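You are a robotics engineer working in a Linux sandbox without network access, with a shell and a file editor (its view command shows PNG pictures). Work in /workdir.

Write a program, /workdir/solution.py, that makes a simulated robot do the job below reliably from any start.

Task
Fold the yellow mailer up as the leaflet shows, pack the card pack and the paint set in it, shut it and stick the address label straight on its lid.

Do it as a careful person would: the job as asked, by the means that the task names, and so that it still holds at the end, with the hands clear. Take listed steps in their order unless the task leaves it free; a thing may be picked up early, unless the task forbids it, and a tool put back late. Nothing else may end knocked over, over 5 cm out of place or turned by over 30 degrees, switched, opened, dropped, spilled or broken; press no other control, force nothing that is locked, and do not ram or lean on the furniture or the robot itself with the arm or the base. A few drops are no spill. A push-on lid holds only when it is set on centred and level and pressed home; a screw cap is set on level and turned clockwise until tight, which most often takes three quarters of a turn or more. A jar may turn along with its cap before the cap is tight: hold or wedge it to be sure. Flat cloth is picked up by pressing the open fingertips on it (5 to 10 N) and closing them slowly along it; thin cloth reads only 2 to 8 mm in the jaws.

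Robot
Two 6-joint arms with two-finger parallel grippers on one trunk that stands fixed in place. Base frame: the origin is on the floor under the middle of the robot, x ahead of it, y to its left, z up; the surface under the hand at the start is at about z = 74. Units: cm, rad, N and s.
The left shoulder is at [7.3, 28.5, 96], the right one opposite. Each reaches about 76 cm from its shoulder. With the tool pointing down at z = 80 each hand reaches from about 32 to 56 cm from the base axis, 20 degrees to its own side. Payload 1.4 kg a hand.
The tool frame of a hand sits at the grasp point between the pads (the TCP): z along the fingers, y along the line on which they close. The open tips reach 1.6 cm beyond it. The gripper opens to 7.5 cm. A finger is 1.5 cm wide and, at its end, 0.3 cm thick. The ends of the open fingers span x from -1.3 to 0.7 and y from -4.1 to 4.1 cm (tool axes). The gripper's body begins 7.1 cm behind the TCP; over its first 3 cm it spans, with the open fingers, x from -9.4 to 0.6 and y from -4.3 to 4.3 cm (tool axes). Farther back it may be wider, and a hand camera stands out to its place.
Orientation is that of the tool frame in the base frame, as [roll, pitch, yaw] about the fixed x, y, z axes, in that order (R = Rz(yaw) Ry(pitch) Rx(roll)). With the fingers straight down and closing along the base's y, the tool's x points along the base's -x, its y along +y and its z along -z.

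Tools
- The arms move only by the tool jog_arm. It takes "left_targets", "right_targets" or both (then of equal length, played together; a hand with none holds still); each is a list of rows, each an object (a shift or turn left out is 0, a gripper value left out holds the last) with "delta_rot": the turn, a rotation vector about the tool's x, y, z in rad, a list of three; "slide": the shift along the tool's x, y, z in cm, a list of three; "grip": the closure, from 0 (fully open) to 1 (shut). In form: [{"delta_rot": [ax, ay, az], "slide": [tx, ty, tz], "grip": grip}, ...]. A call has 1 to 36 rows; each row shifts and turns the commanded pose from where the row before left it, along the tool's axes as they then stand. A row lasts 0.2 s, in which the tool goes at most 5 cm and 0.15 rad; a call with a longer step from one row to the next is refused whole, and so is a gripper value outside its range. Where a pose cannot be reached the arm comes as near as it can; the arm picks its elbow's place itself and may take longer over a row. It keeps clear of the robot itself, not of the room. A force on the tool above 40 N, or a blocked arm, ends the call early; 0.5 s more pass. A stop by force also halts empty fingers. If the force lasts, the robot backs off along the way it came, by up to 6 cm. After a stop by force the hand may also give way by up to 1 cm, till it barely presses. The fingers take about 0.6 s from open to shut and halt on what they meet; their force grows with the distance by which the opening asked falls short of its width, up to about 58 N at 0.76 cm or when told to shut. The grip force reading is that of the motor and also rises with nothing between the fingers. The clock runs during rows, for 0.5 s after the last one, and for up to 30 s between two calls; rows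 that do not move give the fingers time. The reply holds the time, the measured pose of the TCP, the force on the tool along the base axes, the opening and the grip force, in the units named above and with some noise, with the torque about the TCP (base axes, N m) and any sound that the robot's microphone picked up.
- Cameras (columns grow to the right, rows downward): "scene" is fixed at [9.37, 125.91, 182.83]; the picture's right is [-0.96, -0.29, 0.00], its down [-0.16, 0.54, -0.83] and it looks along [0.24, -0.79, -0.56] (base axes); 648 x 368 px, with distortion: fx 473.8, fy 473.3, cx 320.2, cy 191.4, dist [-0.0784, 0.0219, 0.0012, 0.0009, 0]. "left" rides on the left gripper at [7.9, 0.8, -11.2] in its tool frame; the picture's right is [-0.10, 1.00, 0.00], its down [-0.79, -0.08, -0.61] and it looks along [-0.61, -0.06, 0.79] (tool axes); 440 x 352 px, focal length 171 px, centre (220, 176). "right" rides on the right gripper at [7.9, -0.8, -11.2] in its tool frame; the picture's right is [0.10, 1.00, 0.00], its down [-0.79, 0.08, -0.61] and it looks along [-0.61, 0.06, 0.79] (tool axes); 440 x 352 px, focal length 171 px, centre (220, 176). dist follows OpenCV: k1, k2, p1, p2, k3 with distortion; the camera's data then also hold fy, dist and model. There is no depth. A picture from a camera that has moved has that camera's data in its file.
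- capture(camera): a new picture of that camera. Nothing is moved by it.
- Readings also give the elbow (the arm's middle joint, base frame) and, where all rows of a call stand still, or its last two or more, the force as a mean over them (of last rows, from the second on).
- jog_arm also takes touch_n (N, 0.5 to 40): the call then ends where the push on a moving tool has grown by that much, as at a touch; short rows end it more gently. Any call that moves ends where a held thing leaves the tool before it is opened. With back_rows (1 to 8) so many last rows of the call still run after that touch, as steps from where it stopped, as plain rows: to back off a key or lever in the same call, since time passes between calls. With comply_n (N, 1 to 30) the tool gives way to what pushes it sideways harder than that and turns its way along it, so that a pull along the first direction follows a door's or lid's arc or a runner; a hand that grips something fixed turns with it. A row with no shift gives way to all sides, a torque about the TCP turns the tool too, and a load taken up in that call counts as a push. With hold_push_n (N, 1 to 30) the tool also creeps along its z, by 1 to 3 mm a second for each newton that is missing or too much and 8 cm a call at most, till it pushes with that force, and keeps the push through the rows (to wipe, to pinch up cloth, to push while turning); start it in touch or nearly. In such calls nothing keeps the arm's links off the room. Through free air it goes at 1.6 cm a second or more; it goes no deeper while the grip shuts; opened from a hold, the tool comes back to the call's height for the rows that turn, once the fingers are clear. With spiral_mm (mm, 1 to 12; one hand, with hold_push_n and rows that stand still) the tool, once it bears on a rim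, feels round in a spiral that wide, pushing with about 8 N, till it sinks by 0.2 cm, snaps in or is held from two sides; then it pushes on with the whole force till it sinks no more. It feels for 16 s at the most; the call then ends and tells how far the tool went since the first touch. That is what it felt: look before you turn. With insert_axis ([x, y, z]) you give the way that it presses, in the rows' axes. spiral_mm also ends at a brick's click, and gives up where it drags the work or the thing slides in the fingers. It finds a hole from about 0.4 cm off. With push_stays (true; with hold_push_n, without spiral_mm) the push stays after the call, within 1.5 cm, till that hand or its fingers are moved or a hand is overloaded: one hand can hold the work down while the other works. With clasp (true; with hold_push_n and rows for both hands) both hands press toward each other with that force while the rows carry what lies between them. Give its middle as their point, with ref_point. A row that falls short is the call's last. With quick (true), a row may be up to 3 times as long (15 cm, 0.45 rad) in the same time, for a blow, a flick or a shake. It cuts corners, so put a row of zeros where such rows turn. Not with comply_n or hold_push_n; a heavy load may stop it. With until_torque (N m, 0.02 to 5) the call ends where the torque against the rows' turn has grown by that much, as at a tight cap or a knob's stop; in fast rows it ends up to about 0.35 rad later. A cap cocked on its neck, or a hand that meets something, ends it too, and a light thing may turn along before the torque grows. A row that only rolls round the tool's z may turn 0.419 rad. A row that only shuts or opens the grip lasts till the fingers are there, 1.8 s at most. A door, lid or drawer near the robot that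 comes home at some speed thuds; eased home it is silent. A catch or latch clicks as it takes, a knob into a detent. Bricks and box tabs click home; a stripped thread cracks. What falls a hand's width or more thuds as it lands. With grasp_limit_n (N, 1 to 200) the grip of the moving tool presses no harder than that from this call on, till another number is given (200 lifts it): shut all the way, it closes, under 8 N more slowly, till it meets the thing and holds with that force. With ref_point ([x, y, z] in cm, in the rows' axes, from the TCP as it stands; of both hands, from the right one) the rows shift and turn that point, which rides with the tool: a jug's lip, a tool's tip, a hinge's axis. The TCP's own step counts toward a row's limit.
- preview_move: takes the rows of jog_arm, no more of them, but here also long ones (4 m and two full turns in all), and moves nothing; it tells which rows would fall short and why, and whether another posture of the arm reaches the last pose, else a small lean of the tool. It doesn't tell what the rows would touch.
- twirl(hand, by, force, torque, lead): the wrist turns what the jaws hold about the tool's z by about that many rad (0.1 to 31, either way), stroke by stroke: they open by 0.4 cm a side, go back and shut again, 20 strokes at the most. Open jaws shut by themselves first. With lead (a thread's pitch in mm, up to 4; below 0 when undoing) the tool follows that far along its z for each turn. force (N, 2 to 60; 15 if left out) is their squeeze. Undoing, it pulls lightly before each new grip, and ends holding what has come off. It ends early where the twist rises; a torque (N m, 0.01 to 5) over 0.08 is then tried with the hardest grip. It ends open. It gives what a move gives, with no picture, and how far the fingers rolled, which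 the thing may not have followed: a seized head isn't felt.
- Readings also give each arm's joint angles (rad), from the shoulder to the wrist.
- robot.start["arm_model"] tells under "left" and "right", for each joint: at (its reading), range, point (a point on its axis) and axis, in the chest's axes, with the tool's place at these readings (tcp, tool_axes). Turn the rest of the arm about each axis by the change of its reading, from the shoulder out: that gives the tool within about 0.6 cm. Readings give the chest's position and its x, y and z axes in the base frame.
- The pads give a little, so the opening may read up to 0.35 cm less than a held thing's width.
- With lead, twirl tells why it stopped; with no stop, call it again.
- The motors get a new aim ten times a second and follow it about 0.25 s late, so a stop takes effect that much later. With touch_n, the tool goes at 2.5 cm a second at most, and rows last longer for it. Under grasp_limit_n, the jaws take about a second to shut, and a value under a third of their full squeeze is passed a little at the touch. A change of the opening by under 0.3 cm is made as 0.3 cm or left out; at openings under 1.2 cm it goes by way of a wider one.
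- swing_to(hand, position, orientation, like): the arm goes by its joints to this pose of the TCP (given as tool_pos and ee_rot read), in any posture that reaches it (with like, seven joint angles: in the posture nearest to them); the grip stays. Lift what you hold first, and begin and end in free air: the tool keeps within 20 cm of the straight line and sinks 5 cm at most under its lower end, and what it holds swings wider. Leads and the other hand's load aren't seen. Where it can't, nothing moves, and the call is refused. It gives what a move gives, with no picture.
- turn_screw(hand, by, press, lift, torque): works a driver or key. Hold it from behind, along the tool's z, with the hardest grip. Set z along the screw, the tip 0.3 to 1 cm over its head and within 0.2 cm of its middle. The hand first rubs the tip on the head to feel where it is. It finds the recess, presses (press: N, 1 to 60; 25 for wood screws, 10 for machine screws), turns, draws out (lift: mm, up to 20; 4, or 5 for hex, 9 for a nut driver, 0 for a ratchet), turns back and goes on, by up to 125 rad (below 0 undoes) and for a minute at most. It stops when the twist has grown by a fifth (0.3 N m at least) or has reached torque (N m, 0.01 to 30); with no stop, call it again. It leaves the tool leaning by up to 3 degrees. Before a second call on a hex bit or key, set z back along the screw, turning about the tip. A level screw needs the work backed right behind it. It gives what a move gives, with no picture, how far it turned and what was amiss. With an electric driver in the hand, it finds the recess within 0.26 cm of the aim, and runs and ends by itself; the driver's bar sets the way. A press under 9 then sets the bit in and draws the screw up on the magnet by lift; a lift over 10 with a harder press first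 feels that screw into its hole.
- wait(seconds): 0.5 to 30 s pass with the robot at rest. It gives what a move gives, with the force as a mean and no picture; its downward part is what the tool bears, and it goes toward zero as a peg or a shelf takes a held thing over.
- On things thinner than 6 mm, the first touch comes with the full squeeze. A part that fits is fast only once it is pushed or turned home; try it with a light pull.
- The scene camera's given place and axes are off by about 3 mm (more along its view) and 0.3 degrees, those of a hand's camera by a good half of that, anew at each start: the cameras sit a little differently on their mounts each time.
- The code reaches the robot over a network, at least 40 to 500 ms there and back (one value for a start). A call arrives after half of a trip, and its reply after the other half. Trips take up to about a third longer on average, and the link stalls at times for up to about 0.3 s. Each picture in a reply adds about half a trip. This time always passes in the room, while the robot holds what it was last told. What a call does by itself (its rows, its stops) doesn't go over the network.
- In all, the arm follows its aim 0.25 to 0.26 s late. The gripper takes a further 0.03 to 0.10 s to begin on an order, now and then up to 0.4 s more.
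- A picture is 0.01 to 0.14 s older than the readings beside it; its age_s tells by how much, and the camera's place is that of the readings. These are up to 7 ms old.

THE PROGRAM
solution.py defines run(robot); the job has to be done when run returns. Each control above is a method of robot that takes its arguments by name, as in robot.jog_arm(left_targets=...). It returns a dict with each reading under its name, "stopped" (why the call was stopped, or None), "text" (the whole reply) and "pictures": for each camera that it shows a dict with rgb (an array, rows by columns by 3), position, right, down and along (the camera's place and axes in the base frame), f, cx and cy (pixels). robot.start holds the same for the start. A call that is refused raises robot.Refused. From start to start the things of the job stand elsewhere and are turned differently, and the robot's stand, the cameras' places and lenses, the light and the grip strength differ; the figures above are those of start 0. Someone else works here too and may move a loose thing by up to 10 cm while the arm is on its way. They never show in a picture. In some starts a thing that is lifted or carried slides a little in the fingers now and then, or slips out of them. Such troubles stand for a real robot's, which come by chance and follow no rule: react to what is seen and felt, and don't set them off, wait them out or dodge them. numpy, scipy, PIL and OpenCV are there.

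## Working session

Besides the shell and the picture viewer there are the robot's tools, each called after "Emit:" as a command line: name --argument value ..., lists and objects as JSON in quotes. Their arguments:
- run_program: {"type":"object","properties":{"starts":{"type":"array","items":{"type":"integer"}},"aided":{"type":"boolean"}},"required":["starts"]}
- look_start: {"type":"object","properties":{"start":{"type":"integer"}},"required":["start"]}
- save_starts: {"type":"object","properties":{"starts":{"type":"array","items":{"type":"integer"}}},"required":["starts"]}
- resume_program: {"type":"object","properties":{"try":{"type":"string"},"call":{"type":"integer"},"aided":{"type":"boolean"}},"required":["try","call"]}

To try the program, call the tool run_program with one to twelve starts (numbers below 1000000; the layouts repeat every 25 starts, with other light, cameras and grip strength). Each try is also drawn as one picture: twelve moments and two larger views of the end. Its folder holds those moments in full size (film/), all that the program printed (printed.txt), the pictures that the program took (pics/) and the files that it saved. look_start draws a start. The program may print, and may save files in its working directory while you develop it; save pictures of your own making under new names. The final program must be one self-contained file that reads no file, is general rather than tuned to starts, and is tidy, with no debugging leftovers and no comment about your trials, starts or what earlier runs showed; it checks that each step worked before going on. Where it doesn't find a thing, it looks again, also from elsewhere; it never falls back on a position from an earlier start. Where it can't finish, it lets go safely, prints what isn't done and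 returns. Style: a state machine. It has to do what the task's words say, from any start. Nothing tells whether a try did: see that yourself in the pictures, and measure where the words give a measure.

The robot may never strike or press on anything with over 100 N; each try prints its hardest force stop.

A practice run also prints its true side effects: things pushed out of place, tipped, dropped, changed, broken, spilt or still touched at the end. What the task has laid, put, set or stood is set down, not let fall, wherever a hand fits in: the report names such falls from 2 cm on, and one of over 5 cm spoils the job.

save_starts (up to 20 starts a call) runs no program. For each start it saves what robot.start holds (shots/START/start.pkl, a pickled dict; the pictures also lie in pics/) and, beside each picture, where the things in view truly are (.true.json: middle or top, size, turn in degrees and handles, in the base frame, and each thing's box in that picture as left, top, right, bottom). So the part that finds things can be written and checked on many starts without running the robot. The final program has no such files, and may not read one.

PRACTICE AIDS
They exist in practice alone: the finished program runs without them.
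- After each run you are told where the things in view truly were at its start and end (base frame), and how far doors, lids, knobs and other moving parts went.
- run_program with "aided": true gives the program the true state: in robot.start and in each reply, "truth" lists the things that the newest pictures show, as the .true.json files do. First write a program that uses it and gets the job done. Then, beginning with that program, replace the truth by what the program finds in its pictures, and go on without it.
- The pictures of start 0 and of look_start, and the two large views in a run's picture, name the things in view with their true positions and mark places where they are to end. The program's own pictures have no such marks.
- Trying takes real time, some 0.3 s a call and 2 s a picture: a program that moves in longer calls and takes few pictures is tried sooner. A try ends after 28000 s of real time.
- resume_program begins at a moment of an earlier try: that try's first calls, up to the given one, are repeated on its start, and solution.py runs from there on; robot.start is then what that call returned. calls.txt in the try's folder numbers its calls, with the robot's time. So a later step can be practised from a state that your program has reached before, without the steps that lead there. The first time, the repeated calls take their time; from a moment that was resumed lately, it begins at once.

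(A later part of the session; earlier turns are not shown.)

```bash
cd /workdir; wc -l src/*.py; ls dev | head -80; ls runs | tail -5
```

```text
   331 src/a_geo.py
   318 src/b_arm.py
   384 src/c_see.py
   102 src/c_spot.py
   233 src/c_watch.py
   514 src/d_fold.py
   151 src/e_pack.py
   106 src/f_label.py
   443 src/g_job.py
  2582 total
all
bt
cal.pkl
cal68.pkl
d1.txt
d2.txt
dall
dry.py
e1.py
e2.py
e3.py
e4.py
e5.py
ears.py
ed.py
flips.py
fronts.py
h.py
hj.py
lg
lowfit.py
mk
mont.py
o
off.py
offrun.py
old
oracle.py
p1.py
p2.py
part
queue
r1.py
r2.py
r3.py
r4.py
seat
seats.py
sh
sl.py
sm.py
src_bak1
src_bak2
src_bak3
src_bak4
src_bak5
src_bak6
src_bak7
src_bak8
t1.py
t2.py
t3.py
t5.py
t6.py
t7.py
table.json
tc.py
tc2.py
tc3.py
tc4.py
v70.py
vl.py
wb.py
wb2.py
x1.py
x2.py
075_start79
075_start81
075_start82
075_start83
075_start86
```

```bash
cd /workdir; cat src/g_job.py
```

```text
# ---------------------------------------------------------------- the job

RIGHT, LEFT = 1, -1
FIRST, SECOND = 1, -1
ROOMY, DRAG_EFFORT, IMPOSSIBLE = 4, 4, 1000
HANDLES = ['front', *product(('inner', 'back ear'), (RIGHT, LEFT))]


class Job(Labeller):
    """The states of the job. Each does nothing that is done already, and raises Trouble if it did not work."""

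    first = None    # the side that is folded first

    def angle(self, name):
        return self.mailer.angles[name]

    def hand_at(self, side):
        """The hand next to a side of the mailer."""
        return self.hands[-side]

    def park_both(self):
        for hand in sorted(self.hands.values(), key=lambda hand: -hand.pose[2, 3]):
            self.park(hand)

    # -- getting ready

    def find_mailer(self):
        self.park_both()
        views = [self.view(self.shoot(hand)) for hand in self.hands.values()] + [self.scene_view()]
        self.mailer = search(views, Mailer(np.eye(4)), list(product((30, 40, 50), (-15, -5, 5, 15))), range(0, 360, 20))
        shapes = apply(self.mailer.frames, CORNERS)
        self.expect(silhouette(views, self.mailer) > 0.3 * sum(view.total(view.clear, shapes) for view in views) + 500,
               'the flat mailer is not to be seen')

    def calibrate(self):
        """Picture the flat mailer from high up, map the table, then go on from lower down."""
        shots = [self.shoot(hand) for hand in self.hands.values()]
        for count, height, passes in ((3, 14, (True, False)), (7, 5, (True, False))):
            for hand in self.hands.values():
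                self.tour(hand, count, height, shots)
            shots += [self.shoot(hand) for hand in self.hands.values()]
            self.expect(self.fit_arms(shots, passes) > 0.8, 'the mailer moved while it was being measured')
            self.survey()
            self.park_both()

    def place_mailer(self, phase):
        """Drag the mailer to where the states of a phase have most room, unless they have enough where it is."""
        if self.angle('lid') > 45:
            return
        stay = Rehearsal(self, self.mailer.place).effort(phase) + ROOMY * max(self.setbacks - 1, 0)
        stay += 20 * self.crowding(self.mailer.place, -0.5)
        if stay < ROOMY:
            return
        efforts = [(stay - DRAG_EFFORT, None)]
        for place in self.work_places():
            efforts.append((Rehearsal(self, place).effort(phase), place))
            if sum(effort < IMPOSSIBLE for effort, _ in efforts) > 4:
                break
        least, goal = min(efforts, key=lambda pair: pair[0])
        if goal is None:
            return
        for attempt in range(1, 9):
            self.free_hands()
            self.drag(self.slide_path(goal))
            miss = max(distance(self.mailer.place, goal) / vec(1, 0.05))
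            if miss < 0.9 or miss < 3.5 and Rehearsal(self, self.mailer.place).effort(phase) < least + 1.5 * attempt:
                return
        raise Trouble('the mailer does not follow')

    def drag(self, path):
        """Pull the mailer along a path by the flap that serves best."""
        costs = {}
        for name in HANDLES:
            flat = self.angle(name) < FLIPPED - 4
            if name in self.locked and name != 'front' or flat and not self.imagine(self.mailer, self.plan_flip, name):
                continue
            way = self.imagine(self.mailer.but({name: FLIPPED}) if flat else self.mailer, self.plan_drag, name, path)
            if way:
                costs[name] = way.cost + 0.7 * flat
                if costs[name] < 3:
                    break
        self.expect(costs, 'no flap to drag the mailer by')
        name = min(costs, key=costs.get)
        self.loosen(name)
        way = self.plan_drag(name, path)
        self.pinch(name, way)
        self.lead(way.hand, way.settings[-1], press=1)
        self.relax(way.hand, [name], 1)
        self.let_go(way.hand)
        self.look(thorough=True)

    # -- folding

    def loosen(self, name):
        """Get a flap's edge off the table."""
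        if self.angle(name) < FLIPPED - 4:
            way = self.plan_flip(name)
            self.arrive(way)
            for dip in (5.5, 8, 4, 10):
                self.flip(name, way, dip)
                self.look(thorough=True)
                if self.angle(name) >= FLIPPED - 4:
                    return
            raise Trouble('a flap does not come off the table')

    def crease(self, name):
        """Bend a flap well past upright, so that it stays half up."""
        if self.angle(name) < 50:
            self.loosen(name)
            goals = (120, 110, 100) if name == 'front' else (140, 132, 124, 116)
            way = self.plan_pinch(name, self.hands.values(), ALONG[kind(name)][:2 + (name != 'front')],
                               [[{name: angle}] for angle in goals])
            self.pinch(name, way)
            self.lead(way.hand, way.settings[-1], press=5.5)
            self.relax(way.hand, [name], 3)
            self.let_go(way.hand)
            self.look(thorough=True)
            self.expect(self.angle(name) > 42, 'a flap has not taken its crease')

    def push_up(self, name, side, angle, spot, wanted, usual):
        """Sweep a flap round until it stays at the wanted angle, or nearly; `usual` is how a sweep leaves the flaps."""
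        hand = self.hand_at(side)
        for _ in range(2):
            if self.angle(name) < wanted and name not in self.locked:
                self.sweep(name, self.steadied(hand, self.plan_sweep, name, hand, angle, spot))
                self.bent.update(usual)
                self.mailer = self.mailer.but(usual)
                self.look(thorough=True)
        self.expect(self.angle(name) > wanted - 8, 'a flap does not stay up')

    def stand_front(self):
        """Also settles which side is folded first: the one that leaves the nearer hand to hoist the back wall."""
        if self.first is None:
            side = RIGHT if apply(self.mailer.place, 9 * Y)[1] > 0 else LEFT
            self.push_up('front', side, 162, (-4 * side, 4.8), 81, {'front': 83, ('front ear', RIGHT): -8, ('front ear', LEFT): -8})
            self.first = side

    def fold_ears(self, which):
        side = which * self.first
        front, back = ('front ear', side), ('back ear', side)
        if self.angle(('outer', side)) < 35:
            self.push_up(front, side, 148, (-1.6 * side, 4), 79, {front: 87})
            self.push_up(back, side, 152, (0, 4), 80, {back: 87})

    def raise_side(self, which):
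        side = which * self.first
        hand, outer, inner = self.hand_at(side), ('outer', side), ('inner', side)
        if self.angle(outer) < 35:
            stories = [[{outer: 48, inner: angle - 48}, {outer: 96, inner: angle - 96}] for angle in (120, 108, 96)]
            way = self.steadied(hand, self.plan_pinch, inner, [hand], (0, 2, -2), stories, 2.4, side * vec(0, 12, 25, 35, 45))
            self.pinch(inner, way)
            self.lead(hand, way.settings[-1])
            self.relax(hand, [outer, inner])
            self.let_go(hand)
            self.look(thorough=True)
            self.expect(self.angle(outer) >= 35, 'a side wall does not stay up')

    def plan_hoist(self, side):
        """A pinch on a back ear that raises the back wall by a stage, or from half way up to the top."""
        now = self.angle('back')
        goals = [95] if now > 15 else []
        goals += [angle for angle in (87, 79, 71, 62, 54) if (now + 15) / 0.58 < angle < now + 65]
        return self.plan_pinch(('back ear', side), [self.hand_at(side)], (side, 0), [[{'back': angle}] for angle in goals],
                               2.8, -side * vec(0, 10, 20, 30, 40, 50))

    def raise_back(self):
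        """One hand holds the front wall upright; the other hoists the back wall by its ear, and keeps hold."""
        if self.locked:
            return
        side = -self.first
        hand, helper, ear = self.hand_at(side), self.hand_at(-side), ('back ear', side)
        self.lift_off(hand)
        brace = self.plan_pinch('front', [helper], [5 * side], [[{'front': 89}]], 2.4, side * vec(15, 25))
        self.pinch('front', brace)
        self.lead(helper, brace.settings[-1], press=3)
        self.lead(helper, [{}], press=10)
        for _ in range(6):
            way = self.plan_hoist(side)
            self.pinch(ear, way)
            if way.settings[-1][0]['back'] > 90:
                break
            self.lead(hand, way.settings[-1], press=3)
            self.relax(hand, ['back', ear], 2)
            self.let_go(hand)
            self.look(thorough=True)
        else:
            raise Trouble('the back wall does not come up')
        self.lead(hand, [{}], press=4)
        self.relax(helper, ['front'], 2)
        self.let_go(helper)
        self.park(helper)
        self.lead(hand, way.settings[-1], press=4)
        self.lead(hand, [{'back': 97}], press=9)
        self.mailer = self.mailer.but({'back': 90})

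    def roll_side(self, which):
        """Roll a side wall over its ears and click its tabs home; the other hand holds the back wall or the other side."""
        side = which * self.first
        hand, helper = self.hand_at(side), self.hand_at(-side)
        if ('outer', side) in self.locked:
            return
        if which == FIRST:
            self.lead(helper, [{'back': 88}], press=9)
        plan = self.plan_roll if which == FIRST else partial(self.steadied, hand, self.plan_roll)
        self.roll(side, plan(hand, side))
        if which == FIRST:
            self.jaws(hand, 1.5)
            self.lead(helper, [{'back': 97}], press=9)
        self.seat(hand, side)
        parts = ['front', 'back', *product(SIDE_PARTS, [side])]
        self.locked.update(parts)
        self.mailer = self.mailer.but({**dict.fromkeys(parts, 90), 'lid': 0})
        (self.let_go if which == FIRST else self.lift_off)(helper)
        self.hold(hand, hand.target.pose)
        if which == SECOND:
            self.lift_off(hand)
        self.look(thorough=True)

    # -- packing, shutting and labelling

    def in_box(self, name, M):
        return np.all(np.abs(apply(inv(self.mailer.place) @ M, solid(SIZES[name]))[:, :2]) < (9.2, 6.4))

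    def pack(self, name):
        if name in self.aboard:
            return
        self.confirm(name)
        if not self.in_box(name, self.things[name]):
            way = self.plan_pack(name)
            self.pick(name, way)
            self.stow(name, way.hand, way.settings[1])
            self.look(thorough=True)
            self.confirm(name)
            self.expect(self.in_box(name, self.things[name]), 'the %s is not in the box' % name)
        self.aboard[name] = inv(self.mailer.place) @ self.things.pop(name)
        self.obstacles.pop(name, None)
        self.astray.discard(name)

    def fold_wing(self, side):
        if self.angle('lid') < 45:
            self.push_up(('wing', side), side, 156, (side, 4), 86, {('wing', side): 93})
            self.lift_off(self.hand_at(-side))

    def fold_tuck(self):
        if self.angle('tuck') < 45:
            self.crease_tuck(self.plan_tuck())
            self.look(thorough=True)
            self.expect(self.angle('tuck') > 40, 'the tuck flap has not taken its crease')

    def shut_lid(self):
        if self.angle('lid') < 82:
            self.shut(self.plan_shut())
            self.park_both()
            self.look(thorough=True)
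            self.expect(self.angle('lid') >= 82, 'the lid does not stay shut')
        self.locked.update(NAMES)
        self.mailer = self.seen = self.mailer.but({'lid': 90, 'tuck': 90})

    def stick_label(self):
        if 'label' in self.aboard:
            return
        if not self.carried:
            self.confirm('label')
            if not self.on_lid(self.things['label']):
                self.peel(self.plan_peel())
        if self.carried:
            self.lay()
            self.look()
            self.confirm('label')
        self.expect(self.on_lid(self.things['label']), 'the label is not on the lid')
        self.astray.discard('label')
        self.aboard['label'] = inv(self.mailer.place) @ self.things.pop('label')

    def on_lid(self, M):
        return distance(M, self.label_spot())[0] < 5

    def press_label(self):
        self.rub(self.plan_rub())
        self.park_both()
        self.things['label'] = self.mailer.place @ self.aboard.pop('label')
        self.look()
        self.stick_label()

    # -- after trouble

    def free_hands(self):
        """Put back goods that are carried, let go of the mailer and park."""
        for hand, (name, grip, source) in list(self.carried.items()):
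            if name in GOODS and hand.opening > 3:
                with suppress(Trouble):
                    self.travel(hand, shifted(source, 3.5 * Z))
                    self.set_down(hand, source, grip)
            if name in GOODS and hand in self.carried:
                self.hand_over(hand)
            if name in self.things:
                self.astray.add(name)
        for hand in sorted(self.hands.values(), key=lambda hand: hand.busy is not None):
            with suppress(Trouble):
                if hand.busy is True:
                    self.lift_off(hand)
                elif hand not in self.carried:
                    self.back_out(hand)
        self.park_both()

    def back_out(self, hand):
        """Open a hand that may have a flap between its fingers, and draw it back."""
        M, (held, *_), hand.busy = hand.pose, hand.busy or [None], None
        if held:
            self.mailer = self.mailer.but({name: self.rests[name] for name in (held, PANELS[held][0])})
        if held or self.clearance(hand, M[None], hand.opening, self.mailer.frames) < 3:
            gape = Target(M, min(hand.opening + 2.5, OPEN))
            self.move(hand, Target(M, hand.opening), gape, gape, loose=True, grasp_limit_n=200)
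            self.withdraw(hand, M)

    def recover(self):
        self.free_hands()
        if self.table_edge:
            self.locked.discard('lid')
            self.doubts = np.maximum(self.doubts, 12)
            self.look(thorough=True)
            if self.astray:
                for name in list(self.things):
                    self.seek(name, self.things[name])


class Rehearsal(Job):
    """The job in thought, with the mailer in some place: every move goes as planned."""

    def __init__(self, job, place):
        vars(self).update(deepcopy({**vars(job), 'robot': None, 'views': []}))
        self.costs = [0]
        if place is not job.mailer.place:
            self.mailer = job.mailer.but({'place': place})
            for hand in self.hands.values():
                hand.busy = None

    def effort(self, phase):
        """How cramped the states of a phase are; very much so for each that cannot be reached."""
        for done, (action, *arguments) in enumerate(phase.values()):
            try:
                action(self, *arguments)
            except Trouble:
                return IMPOSSIBLE * (len(phase) - done) + DRAG_EFFORT
        return np.sum(np.maximum(np.subtract(self.costs, 1.5), 0) ** 2)

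    def choose(self, *arguments, **options):
        way = super().choose(*arguments, **options)
        self.costs.append(way.cost)
        return way

    def move(self, hand, *targets, **options):
        hand.target = hand.line(targets[-1:], np.inf, np.inf)[-1]
        hand.opening = max(hand.target.opening, CARD)

    def travel(self, hand, goal, opening=None):
        self.move(hand, Target(goal, opening))

    def notice(self, name, expected=None):
        return expected, True

    def skip(self, *arguments, **options):
        pass

    expect = play = jaws = wait = settle = look = confirm = seat = skip


# The states, phase by phase. After trouble the machine goes back to the start of the phase.
PHASES = {
    'get ready': {
        'find the mailer': (Job.find_mailer,),
        'calibrate the arms': (Job.calibrate,)},
    'crease': {
        'crease the front wall': (Job.crease, 'front'),
        'crease the right back ear': (Job.crease, ('back ear', RIGHT)),
        'crease the left back ear': (Job.crease, ('back ear', LEFT)),
        'crease the right inner wall': (Job.crease, ('inner', RIGHT)),
        'crease the left inner wall': (Job.crease, ('inner', LEFT))},
    'fold the first side': {
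        'stand the front wall up': (Job.stand_front,),
        'fold the first ears in': (Job.fold_ears, FIRST),
        'raise the first side wall': (Job.raise_side, FIRST),
        'raise the back wall': (Job.raise_back,),
        'roll the first side wall over': (Job.roll_side, FIRST)},
    'fold the second side': {
        'fold the second ears in': (Job.fold_ears, SECOND),
        'raise the second side wall': (Job.raise_side, SECOND),
        'roll the second side wall over': (Job.roll_side, SECOND)},
    'pack': {
        'pack the card pack': (Job.pack, 'card pack'),
        'pack the paint set': (Job.pack, 'paint set')},
    'finish': {
        'fold the right wing': (Job.fold_wing, RIGHT),
        'fold the left wing': (Job.fold_wing, LEFT),
        'fold the tuck flap': (Job.fold_tuck,),
        'shut the lid': (Job.shut_lid,),
        'stick the label on': (Job.stick_label,),
        'press the label down': (Job.press_label,)}}
TRIES = 5


def state_table():
    """state: (action and its arguments, next state, state after trouble)."""
    rows = []
    for title, phase in PHASES.items():
        states = {'make room to ' + title: (Job.place_mailer, phase), **phase} if rows else phase
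        rows += [(state, action, next(iter(states))) for state, action in states.items()]
    return {state: (action, after[0], back) for (state, action, back), after in zip(rows, rows[1:] + [[None]])}


STATES = state_table()


def work(job, state):
    """Run the machine from a state on. Gives the state that it had to give up in, if any."""
    failures, troubled = Counter(), False
    while state:
        (action, *arguments), onward, back = STATES[state]
        try:
            if troubled:
                job.recover()
            job.setbacks = max(failures.values(), default=0)
            action(job, *arguments)
            failures[state], state, troubled = 0, onward, False
        except (Trouble, job.robot.Refused) as error:
            print('Could not %s: %s.' % (state, error))
            failures[state] += 1
            if failures[state] >= TRIES:
                return state
            state, troubled = back, True
    return None


def run(robot):
    job, order = Job(robot), list(STATES)
    stuck = work(job, order[0])
    if stuck:
        with suppress(Trouble, robot.Refused):
            job.free_hands()
        print('Not done: %s.' % ', '.join(order[order.index(stuck):]))
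    else:
        print('The mailer is folded, packed, shut and labelled.')
```

```bash
cd /workdir/dev; cat dall; (./dall > /tmp/dall.out 2>&1 &) ; cd /workdir; cat src/d_fold.py
```

```text
#!/bin/bash
cd /workdir/dev
A=${1:-"0 2 4 6 8 10 12 14 16 18 20 22 24"}; B=${2:-"1 3 5 7 9 11 13 15 17 19 21 23"}
(timeout 570 python3 dry.py $A > d1.txt 2>&1 &  timeout 570 python3 dry.py $B > d2.txt 2>&1; wait)
cat d1.txt d2.txt | uniq | awk '/^start/{printf "%s ", $2; next} /^Could/{printf "[%s] ", substr($0,11,50); next} {print}' | sed -E "s/ fr Ri Li Rbe Lbe/*/g; s/\.0//g; s/drags//; s/undone None//; s/'//g" | cut -c1-200 | head -30


# ---------------------------------------------------------------- working flaps

# A way to do something: the hand, its (pose, opening, mailer) at key moments, its settings, its cost.
Way = namedtuple('Way', 'hand keys settings cost')
WIDTH = {name: ((outline - crease[:2]) @ away[:2]).max() for name, (_, crease, away, outline) in PANELS.items()}
INSET, ROOT, GAPE, FLIPPED = 1.0, 1.5, 4.6, 21
ALONG = {'front': (-4.5, 4.5, -7, 7), 'back ear': (0, 1, -1), 'inner': (0, 2, -2)}    # where to take hold of a flap
SIDE_PARTS = ('outer', 'rim', 'inner', 'front ear', 'back ear')
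SPRUNG_BACK = (52, 40, 62)    # outer wall, rim and inner wall after a roll, unless the tabs hold them
HEEL, LOOSE = vec(0.6, 0, -7.2), 1.3    # the heel in the tool's frame; an opening that does not squeeze a side wall
WALL_HOLDS = [(3.4, 48), (2, 48), (0.8, 48), (2, 42), (0.2, 42), (3.4, 55), (1.6, 55)]    # place along the wall, slant
LENGTH = {name: np.ptp(outline @ away[1::-1]) for name, (_, _, away, outline) in PANELS.items()}
YIELD = 0.0135    # N m that bend one centimetre of a crease for good


def span(begin, end, step):
    return np.linspace(begin, end, int(abs(end - begin) / step) + 2)


def unfold(mailer, story):
    """The states that a list of changes (flap angles, or 'place') leads through."""
    for change in story:
        mailer = mailer.but(change)
        yield mailer


def between(a, b, t):
    return Mailer(blend(a.place, b.place, t), {name: a.angles[name] * (1 - t) + b.angles[name] * t for name in NAMES})


def milestones(mailer, story):
    """The states of a story from its start on, with one more between every two."""
    states = [mailer, *unfold(mailer, story)]
    return states + [between(a, b, 0.5) for a, b in zip(states, states[1:])]


def outward(flap):
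    """The direction off a flap's outer face, but level where that would lead down."""
    return unit(np.maximum(-flap[:3, 2], (-1, -1, 0)))


def bearing(M, opening, force):
    """Target that bears down with the heel of the hand."""
    return Target(M, opening, np.r_[-force * Z, np.cross(M[:3, :3] @ HEEL / 100, -force * Z)])


def hover(M, height=5.5):
    """A pose drawn back a little along the fingers, and raised."""
    return shifted(back_off(M, 3), height * Z)


def grasp(name, stance, depth):
    """Tool pose in a flap's frame with so much of the flap between the fingers."""
    along, slant, facing = stance
    R = turn(X, -90) @ turn(Y, slant) @ aim(-Z, facing * X)
    return tip_at(R, (along, max(WIDTH[name] - depth, ROOT) + 0.6 * abs(sind(slant)), 0))


class Folder(Looker):
    """The ways of getting hold of a flap and bending it."""

    rests = None    # where the creases would spring back to while a flap is held
    setbacks = 0    # how often the present state has failed; it makes a choice less strict and less fixed

    def choose(self, ways, touching, what, partner=None):
        """The way with the most room for its cost; room beyond 2 cm counts for little.

        The other arm is taken to be parked, unless it is busy or its way is given as `partner`."""
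        def score(room, cost):
            return np.minimum(np.minimum(room, 1.6 + 0.2 * room), 2.8) - cost - 2 * (room < 0)

        best, best_score, least = None, -np.inf, -0.25 * self.setbacks
        for hand in dict.fromkeys(way.hand for way in ways):
            mine = [way for way in ways if way.hand is hand]
            other = self.other(hand)
            balls = other.balls(None if other.busy else other.parking) if partner is None else partner
            poses = np.array([[key[0] for key in way.keys] for way in mine])
            costs = np.array([way.cost for way in mine]) + self.random.uniform(0, 0.3 * self.setbacks, len(mine))
            rooms = hand.room(poses).min(1)
            order = np.argsort(-score(rooms, costs), kind='stable')
            for i in range(0, len(order), 12):
                some = [k for k in order[i:i + 12] if rooms[k] > least and score(rooms[k], costs[k]) > best_score]
                if not some:
                    continue
                keys = [key for k in some for key in mine[k].keys]
                gaps = self.clearance(hand, poses[some].reshape(-1, 4, 4), np.array([key[1] for key in keys]),
                                      np.array([key[2].frames for key in keys]), touching, balls)
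                for k, room in zip(some, np.minimum(rooms[some], gaps.reshape(len(some), -1).min(1))):
                    if room > least and score(room, costs[k]) > best_score:
                        best, best_score = mine[k], score(room, costs[k])
        if best is None:
            raise NoRoom('no room to ' + what)
        return best._replace(cost=2.8 - best_score)

    def arrive(self, way):
        """Bring a hand to the first pose of a way and look at the mailer from there."""
        other = self.other(way.hand)
        self.expect(not self.astray, 'something has been moved')
        if not other.busy:
            self.park(other)
        self.travel(way.hand, *way.keys[0][:2])
        before = self.mailer.place
        self.look()
        shift, angle = distance(before, self.mailer.place)
        self.expect(shift < 2 and angle < 0.12, 'the mailer has moved')
        self.expect(not self.astray, 'something has been moved')
        self.bent.update(name for name in NAMES if np.ptp([key[2].angles[name] for key in way.keys]) > 3)

    # -- raising a flap from the table

    def astride(self, name, stance, inset, lean, opening):
        """Jaws astride a crease, one fingertip on the card `inset` inside it, leaning inward about that tip."""
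        along, slant, facing = stance
        frame = self.mailer.flap(name, 0)
        R = frame[:3, :3] @ turn(X, lean) @ turn(Y, slant) @ aim(-Z, facing * X)
        return tip_at(R, apply(frame, (along, -inset, CARD / 2 + 0.4 * abs(sind(slant)))), facing * opening / 2)

    def pinning(self, name, stance, inset, lean, opening, force=18):
        return pressing(self.astride(name, stance, inset, lean, opening), opening, -force * Z, stance[2] * opening / 2)

    def plan_flip(self, name):
        ways = []
        for lean in (48, 42, 36, 30):
            raised = self.mailer.but({name: lean})
            for stance in product(ALONG[kind(name)], (0, 12, -12, 25, -25), (1, -1)):
                at = partial(self.astride, name, stance, INSET, opening=OPEN)
                keys = [(shifted(at(0), 5 * Z), OPEN, self.mailer), (at(0), OPEN, self.mailer), (at(lean), OPEN, raised)]
                cost = abs(stance[1]) * LENGTH[name] / 320 + (48 - lean) / 12
                ways += [Way(hand, keys, (stance, lean), cost) for hand in self.hands.values()]
        return self.choose(ways, ['table', name], 'flip a flap')

    def flip(self, name, way, dip):
        """Pin the card with one finger, catch the flap's edge with the other and tip the hand over.

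        The hand begins `dip` degrees the other way, so that the outer finger bears on the table."""
        hand, (stance, lean) = way.hand, way.settings
        rest = self.mailer.angles[name]
        inset = INSET if rest > 8 else min(INSET, (OPEN - WIDTH[name]) / 2 + 0.1)
        at = partial(self.pinning, name, stance, inset)
        reach = WIDTH[name] * cosd(rest) + inset
        asked = reach - 2.4
        self.move(hand, Target(shifted(at(-3, OPEN).pose, 0.7 * Z), OPEN))
        self.settle(hand)
        self.move(hand, at(-3, OPEN, force=0), at(-dip, OPEN), speed=0.7)
        self.play({hand: [at(-dip, reach)._replace(opening=asked)]}, grasp_limit_n=13)
        self.clench(hand)
        caught = hand.opening
        self.play({hand: [at(a, max(caught - a / 35, asked))._replace(opening=asked) for a in span(-1, lean, 3.5)]})
        hand.target = hand.target._replace(opening=hand.opening)
        self.move(hand, at(lean - 12, OPEN, force=4), Target(shifted(at(5, OPEN).pose, 5 * Z)), spin=0.14)
        self.mailer = self.mailer.but({name: max(rest + 8, FLIPPED)})

    def clench(self, hand):
        """Wait until closing jaws stand still."""
        for _ in range(4):
            before = hand.opening
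            self.wait(0.5)
            if abs(hand.opening - before) < 0.06:
                return

    # -- pinching a flap that stands off the table

    def around(self, name, stance, depth, angle):
        """Half-open jaws, set for a flap at `angle`, round its edge as it stands.

        Gives the pose clear of the edge, the pose with the outer finger on it, and how deep it is in the jaws."""
        flap = self.mailer.flap(name, angle)
        edge = apply(self.mailer.flap(name), (0, WIDTH[name], -CARD / 2))
        depth = min(depth, (edge[2] - TABLE - 0.35 - 0.6 * abs(sind(stance[1]))) / max(flap[2, 1], 0.1))
        M = shifted(flap @ grasp(name, stance, depth), edge - apply(flap, (0, WIDTH[name], -GAPE / 2)))
        gap = GAPE / 2 - min((angle - self.mailer.angles[name]) / 30, 1.1)
        return shifted(M, gap * outward(flap)), M, depth

    def plan_pinch(self, name, hands, alongs, stories, depth=2.4, slants=(0, 12, -12, 25, -25), bends=(0, 18, 35, 47, 57)):
        """A stance in which to pinch a flap, and then to lead it through one of the stories."""
        ways = []
        for bend in (0,) if name in self.locked else bends:
            angle = self.mailer.angles[name] + bend
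            plots = [milestones(self.mailer.but({name: angle}), story) for story in stories]
            for stance in product(alongs, slants, (1, -1)):
                M, _, deep = self.around(name, stance, depth, angle)
                hold = grasp(name, stance, deep)
                for rank, states in enumerate(plots):
                    keys = [(back_off(M, deep + 3.5), GAPE, self.mailer), (M, GAPE, self.mailer)]
                    keys += [(state.flap(name) @ hold, CARD, state) for state in states]
                    cost = abs(stance[1]) / 60 + (bend / 50) ** 2 + 0.4 * rank
                    ways += [Way(hand, keys, (stance, depth, angle, stories[rank]), cost) for hand in hands]
        return self.choose(ways, ['table', name], 'pinch a flap')

    def pinch(self, name, way):
        hand, (stance, depth, angle, _) = way.hand, way.settings
        self.arrive(way)
        clear, M, depth = self.around(name, stance, depth, angle)
        self.move(hand, back_off(clear, depth + 2), clear)
        self.settle(hand, 0.2)
        flap, bend = self.mailer.flap(name, angle), max(angle - self.mailer.angles[name], 0)
        near = depth * np.tan(np.radians(bend)) + 0.6
        closed = shifted(M, (near - GAPE) / 2 * flap[:3, 2])
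        self.move(hand, M, Target(closed, near), speed=0.6)
        self.move(hand, Target(shifted(closed, bend / 80 * outward(flap)), 0), grasp_limit_n=12)
        self.rests = dict(self.mailer.angles)
        self.mailer = self.mailer.but({name: angle})
        self.grip(hand, name, grasp(name, stance, depth))

    # -- leading a pinched flap

    def grip(self, hand, name, hold):
        M = self.mailer.flap(name) @ hold
        self.move(hand, Target(M, 0), speed=0.7, grasp_limit_n=45)
        self.clench(hand)
        self.expect(0.12 < hand.opening < 0.8, 'the flap is not between the fingers')
        hand.busy = name, hold

    def bending(self, mailer, name, point, press):
        """Force and moment at a point of a flap that keep its creases bent.

        With `press`, the flap also has to hold the mailer down with that force."""
        screws, moments = [], []
        while name != 'base':
            angle, frame = mailer.angles[name], mailer.flap(name)
            give = 7 + 0.42 * abs(angle)
            self.rests[name] = np.clip(self.rests[name], angle - give, angle + give)
            if name[0] != 'rim':
                screws.append(np.r_[np.cross(frame[:3, 0], point - frame[:3, 3]) / 100, frame[:3, 0]])
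                moments.append(YIELD * LENGTH[name] * (angle - self.rests[name]) / give)
            name = PANELS[name][0]
        down = vec(0, 0, -press, 0, 0, 0)
        scale = vec(0.3, 0.3, 0, 0.04, 0.04, 0.04) if press else np.repeat((1, 0.04), 3)
        return down + scale * np.linalg.lstsq(np.array(screws) * scale, moments - np.array(screws) @ down, rcond=0.05)[0]

    def lead(self, hand, story, press=0):
        """Take the pinched flap through a story."""
        name, hold = hand.busy
        targets = []
        for state in unfold(self.mailer, story):
            shift, angle = distance(self.mailer.flap(name) @ hold, state.flap(name) @ hold)
            for t in span(0, 1, 1 / (max(angle / 0.07, shift / 1.2) + 0.1))[1:]:
                now = between(self.mailer, state, t)
                M = now.flap(name) @ hold
                targets.append(Target(M, 0, self.bending(now, name, M[:3, 3], press)))
            self.mailer = state
        self.move(hand, *targets)

    def relax(self, hand, names, press=0):
        """Ease the creases back to where they will rest, as far as the arm has room."""
        (held, hold), rested = hand.busy, self.mailer.but({name: self.rests[name] for name in names})
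        for share in (1, 0.75, 0.5, 0.25, 0):
            state = between(self.mailer, rested, share)
            if self.leeway(hand, (state.flap(held) @ hold)[None], CARD, state) > 0.3:
                break
        self.lead(hand, [state.angles], press)
        self.mailer = rested

    def let_go(self, hand):
        M, hand.busy = hand.target.pose, None
        self.move(hand, Target(M, 0), Target(M, 3), Target(M, 3))
        self.withdraw(hand, M)

    # -- dragging the mailer

    def crowding(self, places, margin):
        """How badly the mailer would lack a margin from what stands round it, at each of some places."""
        allowance = {'table': 99, 'trunk': 6, 'leaflet': margin - 0.7, 'feeder': -0.2 * margin}
        room = np.min([outside(obstacle, GRID + (TABLE + 0.5) * Z) + allowance.get(name, 0)
                       for name, obstacle in self.obstacles.items()], 0)
        frames, marks = inv(self.mailer.place) @ self.mailer.frames, np.flatnonzero(ON_CREASE < 0)[::4]
        outline = np.r_[apply(frames[OWNER[marks]], MARK[marks, None])[:, 0], np.unique(apply(frames, CORNERS).reshape(-1, 3), axis=0)]
        cells = np.moveaxis(apply(places, outline)[..., :2] - GRID[0, 0, :2], -1, 0)
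        lack = np.maximum(margin - map_coordinates(room, cells, order=1, mode='nearest', prefilter=False), 0) ** 2
        sides = [lack[..., outline[:, 0] * side > 0].max(-1) for side in (1, -1)]
        return sum(sides) + 3 * np.maximum(self.table_edge + 5.5 + 4 * min(margin, 0) - places[..., 0, 3], 0) ** 2

    def work_places(self):
        """Places for the mailer that differ from one another, the most promising first."""
        options = np.array(list(product(np.arange(34, 47), np.arange(-14, 15), np.arange(-120, -59, 5))), float)
        places = flat_pose(*options.T)
        costs = np.sum(((options - (39.5, 0, -90)) / (1.5, 5, 9)) ** 2, 1) + 0.4 * self.crowding(places, 3.5) + 9 * self.crowding(places, 0.5)
        for _ in range(16):
            best = costs.argmin()
            yield places[best]
            costs[np.all(np.abs(options - options[best]) < (1.5, 2.5, 7), 1)] = np.inf

    def slide_path(self, goal):
        """Places through which the mailer can slide to a goal."""
        origin, steps = vec(*goal[:2, 3], yaw_of(goal)) - (14, 24, 180), vec(2, 2, 10)
        cells = np.moveaxis(np.indices((17, 25, 37)), 0, -1)
        places = flat_pose(*np.moveaxis(origin + steps * cells, -1, 0))
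        tolls = np.array([self.crowding(layer, 1.5) for layer in places])
        moves = np.linalg.norm(np.moveaxis(np.indices((3, 3, 3)) - 1, 0, -1), axis=-1)
        to_go = np.where(np.all(cells == (7, 12, 18), -1), 0, 1e6)
        for _ in range(45):
            to_go = np.minimum(to_go, grey_erosion(to_go, structure=-moves, mode='nearest') + tolls)
        here = vec(*self.mailer.place[:2, 3], origin[2] + (yaw_of(self.mailer.place) - origin[2]) % 360)
        cell, path = np.clip(np.round((here - origin) / steps), 0, cells[-1, -1, -1]).astype(int), []
        while to_go[tuple(cell)] > 0:
            costs = np.pad(to_go, 1, constant_values=1e7)[tuple(slice(i, i + 3) for i in cell)] + moves + 1e7 * (moves == 0)
            cell = cell + np.unravel_index(costs.argmin(), moves.shape) - 1
            path.append(places[tuple(cell)])
        return path[::-2][::-1] or [goal]

    def plan_drag(self, name, path):
        """A pinch on a flap that takes the mailer along as much of a path as it can."""
        counts = sorted({int(np.ceil(len(path) * share)) for share in (1, 0.7, 0.45, 0.2)}, reverse=True)
        stories = [[{'place': M} for M in path[:n] + path[n - 1:n] * (len(path) - n)] for n in counts]
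        way = self.plan_pinch(name, self.hands.values(), ALONG[kind(name)][:2], stories)
        return way._replace(cost=way.cost + 2 * np.mean([step['place'] is not M for step, M in zip(way.settings[-1], path)]))

    def imagine(self, mailer, plan, *arguments):
        """The way that a planning method would give with the mailer in another state, or None."""
        real, self.mailer = self.mailer, mailer
        try:
            return plan(*arguments)
        except NoRoom:
            return None
        finally:
            self.mailer = real

    # -- holding the mailer down

    def plan_hold(self, hand, beside=None):
        """The heel on a finished side wall, or else shut fingers on the base, out of the way that the other hand will go."""
        side, partner, states = -hand.side, None, [self.mailer]
        if beside:
            poses, openings, mailers = zip(*beside.keys)
            partner, states = arm_balls(side, np.array(poses), np.array(openings)), states + list(mailers[::-2])
        if ('outer', side) in self.locked:
            touching, opening = [*product(SIDE_PARTS, [side]), 'table'], 3
            holds = [(self.over_wall(side, LOOSE, y, 0, slant), abs(slant - 48) / 20) for y, slant in WALL_HOLDS]
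        else:
            touching, opening = ['table'], 0
            holds = [(tip_at(aim(vec(ahead, inward * side, -1), turn(Z, roll) @ -X), apply(self.mailer.place, (x * side, y, 0.4))),
                      np.hypot(ahead, inward - 0.6) + 0.1 * x)
                     for x, y, ahead, inward, roll in product((3, 5.5), (-1, 2.2), (0, 0.3, 0.6), (0.3, 0.6, 0.9), range(-90, 91, 30))]
        ways = [Way(hand, [(hover(M), opening, self.mailer)] + [(shifted(M, opening / 3 * Z), opening, state) for state in states],
                    inv(self.mailer.place) @ M, cost) for M, cost in holds]
        return self.choose(ways, touching, 'hold the mailer down', partner=partner)

    def steadied(self, hand, plan, *arguments):
        """A way for a hand from a planning method, with the other hand holding the mailer clear of it."""
        holder = self.other(hand)
        holding, holder.busy = holder.busy, None
        try:
            beside = plan(*arguments)
        finally:
            holder.busy = holding
        if holding:
            with suppress(NoRoom):
                way = plan(*arguments)
                if way.cost < beside.cost + 0.4:
                    return way
            self.lift_off(holder)
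        try:
            way = self.plan_hold(holder, beside)
        except NoRoom:
            way = self.plan_hold(holder)
        self.arrive(way)
        M = self.mailer.place @ way.settings
        self.move(holder, hover(M, 4.5), hover(M, 0.7), shifted(M, 0.7 * Z), speed=1.5)
        self.hold(holder, M)
        return plan(*arguments)

    def hold(self, hand, M):
        """Press with shut fingers, or with open ones astride a wall; a squeeze would lever its tabs out."""
        if hand.target.opening:
            self.move(hand, Target(shifted(M, 0.4 * Z), LOOSE), Target(M, LOOSE), bearing(M, LOOSE, 14), loose=True)
        else:
            self.move(hand, M, pressing(M, 0, -16 * Z), loose=True, grasp_limit_n=12)
        hand.busy = True

    def lift_off(self, hand):
        if hand.busy:
            (M, opening, _), hand.busy = hand.target, None
            gape = Target(M, 3 * (hand.opening > 0.5))
            self.move(hand, Target(M, opening), gape, gape, hover(M, 0.7), hover(M), loose=True)

    # -- sweeping a flap round with shut fingers

    def behind(self, mailer, name, stance, spot):
        """Shut fingers that just touch the outer face of a flap, their tips near a spot of it."""
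        flap, index, (pointing, lean, roll) = mailer.flap(name), NAMES.index(name), stance
        away = outward(flap)
        R = aim(pointing - lean * away, turn(Z, roll) @ -X)
        upright = abs(flap[2, 0]) < 0.5
        radius = spot[1] - 0.06 * max(90 - mailer.angles[name], 0) * upright
        M, shifts = tip_at(R, apply(flap, (spot[0], radius, 0))), np.arange(0, 8, 0.05)
        balls = apply(M, HAND_BALLS[:FINGERS, :3]) + shifts[:, None, None] * away
        gaps = panel_gaps(mailer.frames[index], balls, index)[:, 0] - RADII[:FINGERS]
        return shifted(M, shifts[gaps.min(1) < 0].max(initial=0) * away)

    def swept(self, name, angle):
        """The mailer with a flap pushed to an angle; a wall gives a little when its ear is pushed."""
        parent = PANELS[name][0]
        give = np.clip((angle - 90) / 60, 0, 1) * {'base': 0, 'lid': 12 + self.mailer.angles['lid']}.get(parent, 8)
        return self.mailer.but({name: angle, parent: self.mailer.angles[parent] - give})

    def plan_sweep(self, name, hand, angle, spot):
        """An ear jams on the table if its wall is pushed over, so the fingers lean to touch it low down."""
        lean = 0.42 * (kind(name) == 'front ear' and 'front' not in self.locked)
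        states = [self.swept(name, a) for a in np.linspace(self.mailer.angles[name] - 14, angle, 5)]
        ways = []
        for ahead, inward, roll in product((0, 0.2, 0.4, 0.6), (0, 0.2, 0.4, 0.6), range(-90, 91, 30)):
            stance = vec(ahead, -inward * hand.side, -1), lean, roll
            keys = [(self.behind(state, name, stance, spot), 0, state) for state in states]
            halfway = [self.swept(name, a) for a in (40, 70, 95) if lean]
            stand_off = max((-apply(inv(state.flap(name)) @ self.behind(state, name, stance, spot), TIP * Z)[2]
                             for state in halfway), default=0)
            ways.append(Way(hand, [(shifted(keys[0][0], 5 * Z), 0, self.mailer)] + keys, (stance, spot, angle),
                            np.hypot(ahead, inward - 0.2) + (6 * max(stand_off - 0.4, 0) if lean else 0.6 * abs(sind(roll)))))
        return self.choose(ways, [name, 'table'], 'sweep a flap round')

    def sweep(self, name, way):
        hand, (stance, spot, angle) = way.hand, way.settings
        self.arrive(way)
        begin = self.mailer.angles[name]
        rest = max(0.58 * angle, begin)

        def at(a, rest):
            state = self.swept(name, a)
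            force = YIELD * LENGTH[name] * np.clip((a - rest) / (7 + 0.42 * a), 0, 1) / spot[1] * 100
            return pressing(self.behind(state, name, stance, spot), 0, force * state.flap(name)[:3, 2])

        start = at(begin - 14, begin)
        self.move(hand, shifted(start.pose, 4 * Z), start, *(at(a, begin) for a in span(begin, angle, 12)))
        self.wait(1)
        self.move(hand, *(at(a, rest) for a in span(angle, rest - 12, 18)[1:]), shifted(at(rest - 12, rest).pose, 6 * Z))

    # -- rolling a side wall over

    def cup(self, side, outer, bent, lean, slack, slant, y):
        """Jaws round a side wall: one fingertip on the inner wall, the other `slack` cm outside the outer wall."""
        rim = np.clip((bent - 135) * 1.3, 0, 90)
        mailer = self.mailer.but({('outer', side): outer, ('rim', side): rim, ('inner', side): bent - rim})
        R = mailer.flap(('outer', side), 0)[:3, :3] @ turn(X, -lean) @ turn(Y, slant * side) @ aim(-Z, side * X)
        touch = apply(mailer.flap(('inner', side)), (-y * side, 3.5, -CARD / 2))
        corner, across = mailer.flap(('rim', side))[:3, 3], side * R[:, 1]
        normal = -mailer.flap(('outer', side))[:3, 2]
        opening = max(across @ (touch - corner), normal @ (corner - touch) / -(normal @ across)) + CARD / 2 + slack
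        opening = np.clip(opening, 0.6, OPEN)
        return tip_at(R, touch, side * opening / 2), opening, mailer

    def cup_path(self, side, stance, step):
        (slant, lean), outer = stance, self.mailer.angles['outer', side]
        bent = self.mailer.angles['rim', side] + self.mailer.angles['inner', side]
        stages = np.array([(outer, bent - 22, lean, 1.5, slant, 0.5), (outer + 10, 88, lean, 0.6, slant, 0.5),
                           (74, 96, lean, 0, slant, 0.5), (89, 100, min(lean, 42), 0, slant, 0.5),
                           (89, 130, 24, 0, max(slant, 40), 1), (89, 150, 8, 0, max(slant, 44), 1.5)])
        keys = [self.cup(side, *(a * (1 - t) + b * t)) for a, b in zip(stages, stages[1:]) for t in np.arange(0, 1, step)]
        return [(back_off(keys[0][0], 5), keys[0][1], self.mailer)] + keys + [self.cup(side, *stages[-1])]

    def over_wall(self, side, opening, y, lift=0, slant=48):
        """Jaws deep over a rolled wall, the outer finger on it and the hand's heel `lift` cm over the rim."""
        z = 7.17 + lift + (HEEL[2] - TIP + 0.1) * cosd(slant) + HEEL[0] * sind(slant)
        R = self.mailer.flap(('outer', side), 0)[:3, :3] @ turn(Y, slant * side) @ aim(-Z, side * X)
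        return tip_at(R, apply(self.mailer.place, (side * (9.45 - opening / 2), y, z)))

    def plan_roll(self, hand, side):
        ways = []
        for stance in product((20, 28, 35, 42), (50, 42, 35)):
            keys = self.cup_path(side, stance, 1)
            keys.append((self.over_wall(side, 2.5, 3.4, 1.7), 2.5, keys[-1][2]))
            ways.append(Way(hand, keys, stance, abs(stance[0] - 35) / 50 + (50 - stance[1]) / 15))
        return self.choose(ways, ['table', *product(SIDE_PARTS, [side])], 'roll a side wall')

    def follow(self, hand, keys):
        """Take the fingertips along a path against the card's spring, pushing harder where they lag."""
        self.move(hand, *(Target(*key[:2]) for key in keys[:2]), grasp_limit_n=200)
        self.settle(hand, 0.2)
        force = np.zeros(3)
        for i in range(2, len(keys), 2):
            self.move(hand, *(pressing(M, opening, force) for M, opening, _ in keys[i:i + 2]), loose=True)
            lag = apply(hand.target.pose, TIP * Z) - hand.tip()
            self.expect(np.linalg.norm(lag) < 2.6, 'the card does not give way')
            force = np.clip(force + 2 * lag, (-3, -3, -7), (3, 3, 2))

    def roll(self, side, way):
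        """Stand the outer wall up, fold the inner wall down over the ears and squeeze it till the rim gives."""
        hand = way.hand
        self.arrive(way)
        self.follow(hand, self.cup_path(side, way.settings, 0.25))
        hand.busy = True
        self.mailer = self.mailer.but(dict(zip(product(SIDE_PARTS, [side]), SPRUNG_BACK)))
        for _ in range(8):
            self.move(hand, *[pressing(self.over_wall(side, 1, 1.5, 1.8), 0, -5 * Z)] * 4, loose=True)
            if hand.opening < 1.05:
                return
        raise Trouble('the side wall does not close')

    def seat(self, hand, side):
        """Bend the rim with the heel of the hand, squeeze the tabs over their slots and press them in."""
        def press(opening, most):
            self.jaws(hand, opening)
            for _ in range(8):
                if -hand.target.push[2] < most - 2 and self.clicks == clicks:
                    self.play({hand: [bearing(M, opening, min(8 - hand.target.push[2], most))]})
            self.wait(0.5)

        clicks = self.clicks
        self.move(hand, Target(hand.pose, hand.opening), Target(hand.pose, 1.7), loose=True)
        for most, y, aside in ((26, 3.4, 0.3), (29, 3.4, -0.4), (31, 4.3, 0.3), (31, 3.4, -0.8), (32, 4.3, -0.4), (32, 2.6, 0)):
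            M = shifted(self.over_wall(side, 1, y), aside * side * self.mailer.place[:3, 0])
            self.move(hand, Target(shifted(M, 1.4 * Z), 3.4), bearing(M, 3.4, 2), speed=0.6, loose=True)
            press(3.4, most)
            M = shifted(M, (0.3 - aside) * side * self.mailer.place[:3, 0])
            self.move(hand, bearing(M, 3.4, 1), loose=True)
            for opening in (1.02, 0, 1.6):
                if self.clicks == clicks:
                    press(opening, most)
                    self.expect(hand.opening > 0.5, 'the side wall is not between the fingers')
            self.move(hand, Target(M, 1.6), loose=True)
            if self.clicks > clicks:
                return
        raise Trouble('the tabs do not click')
```

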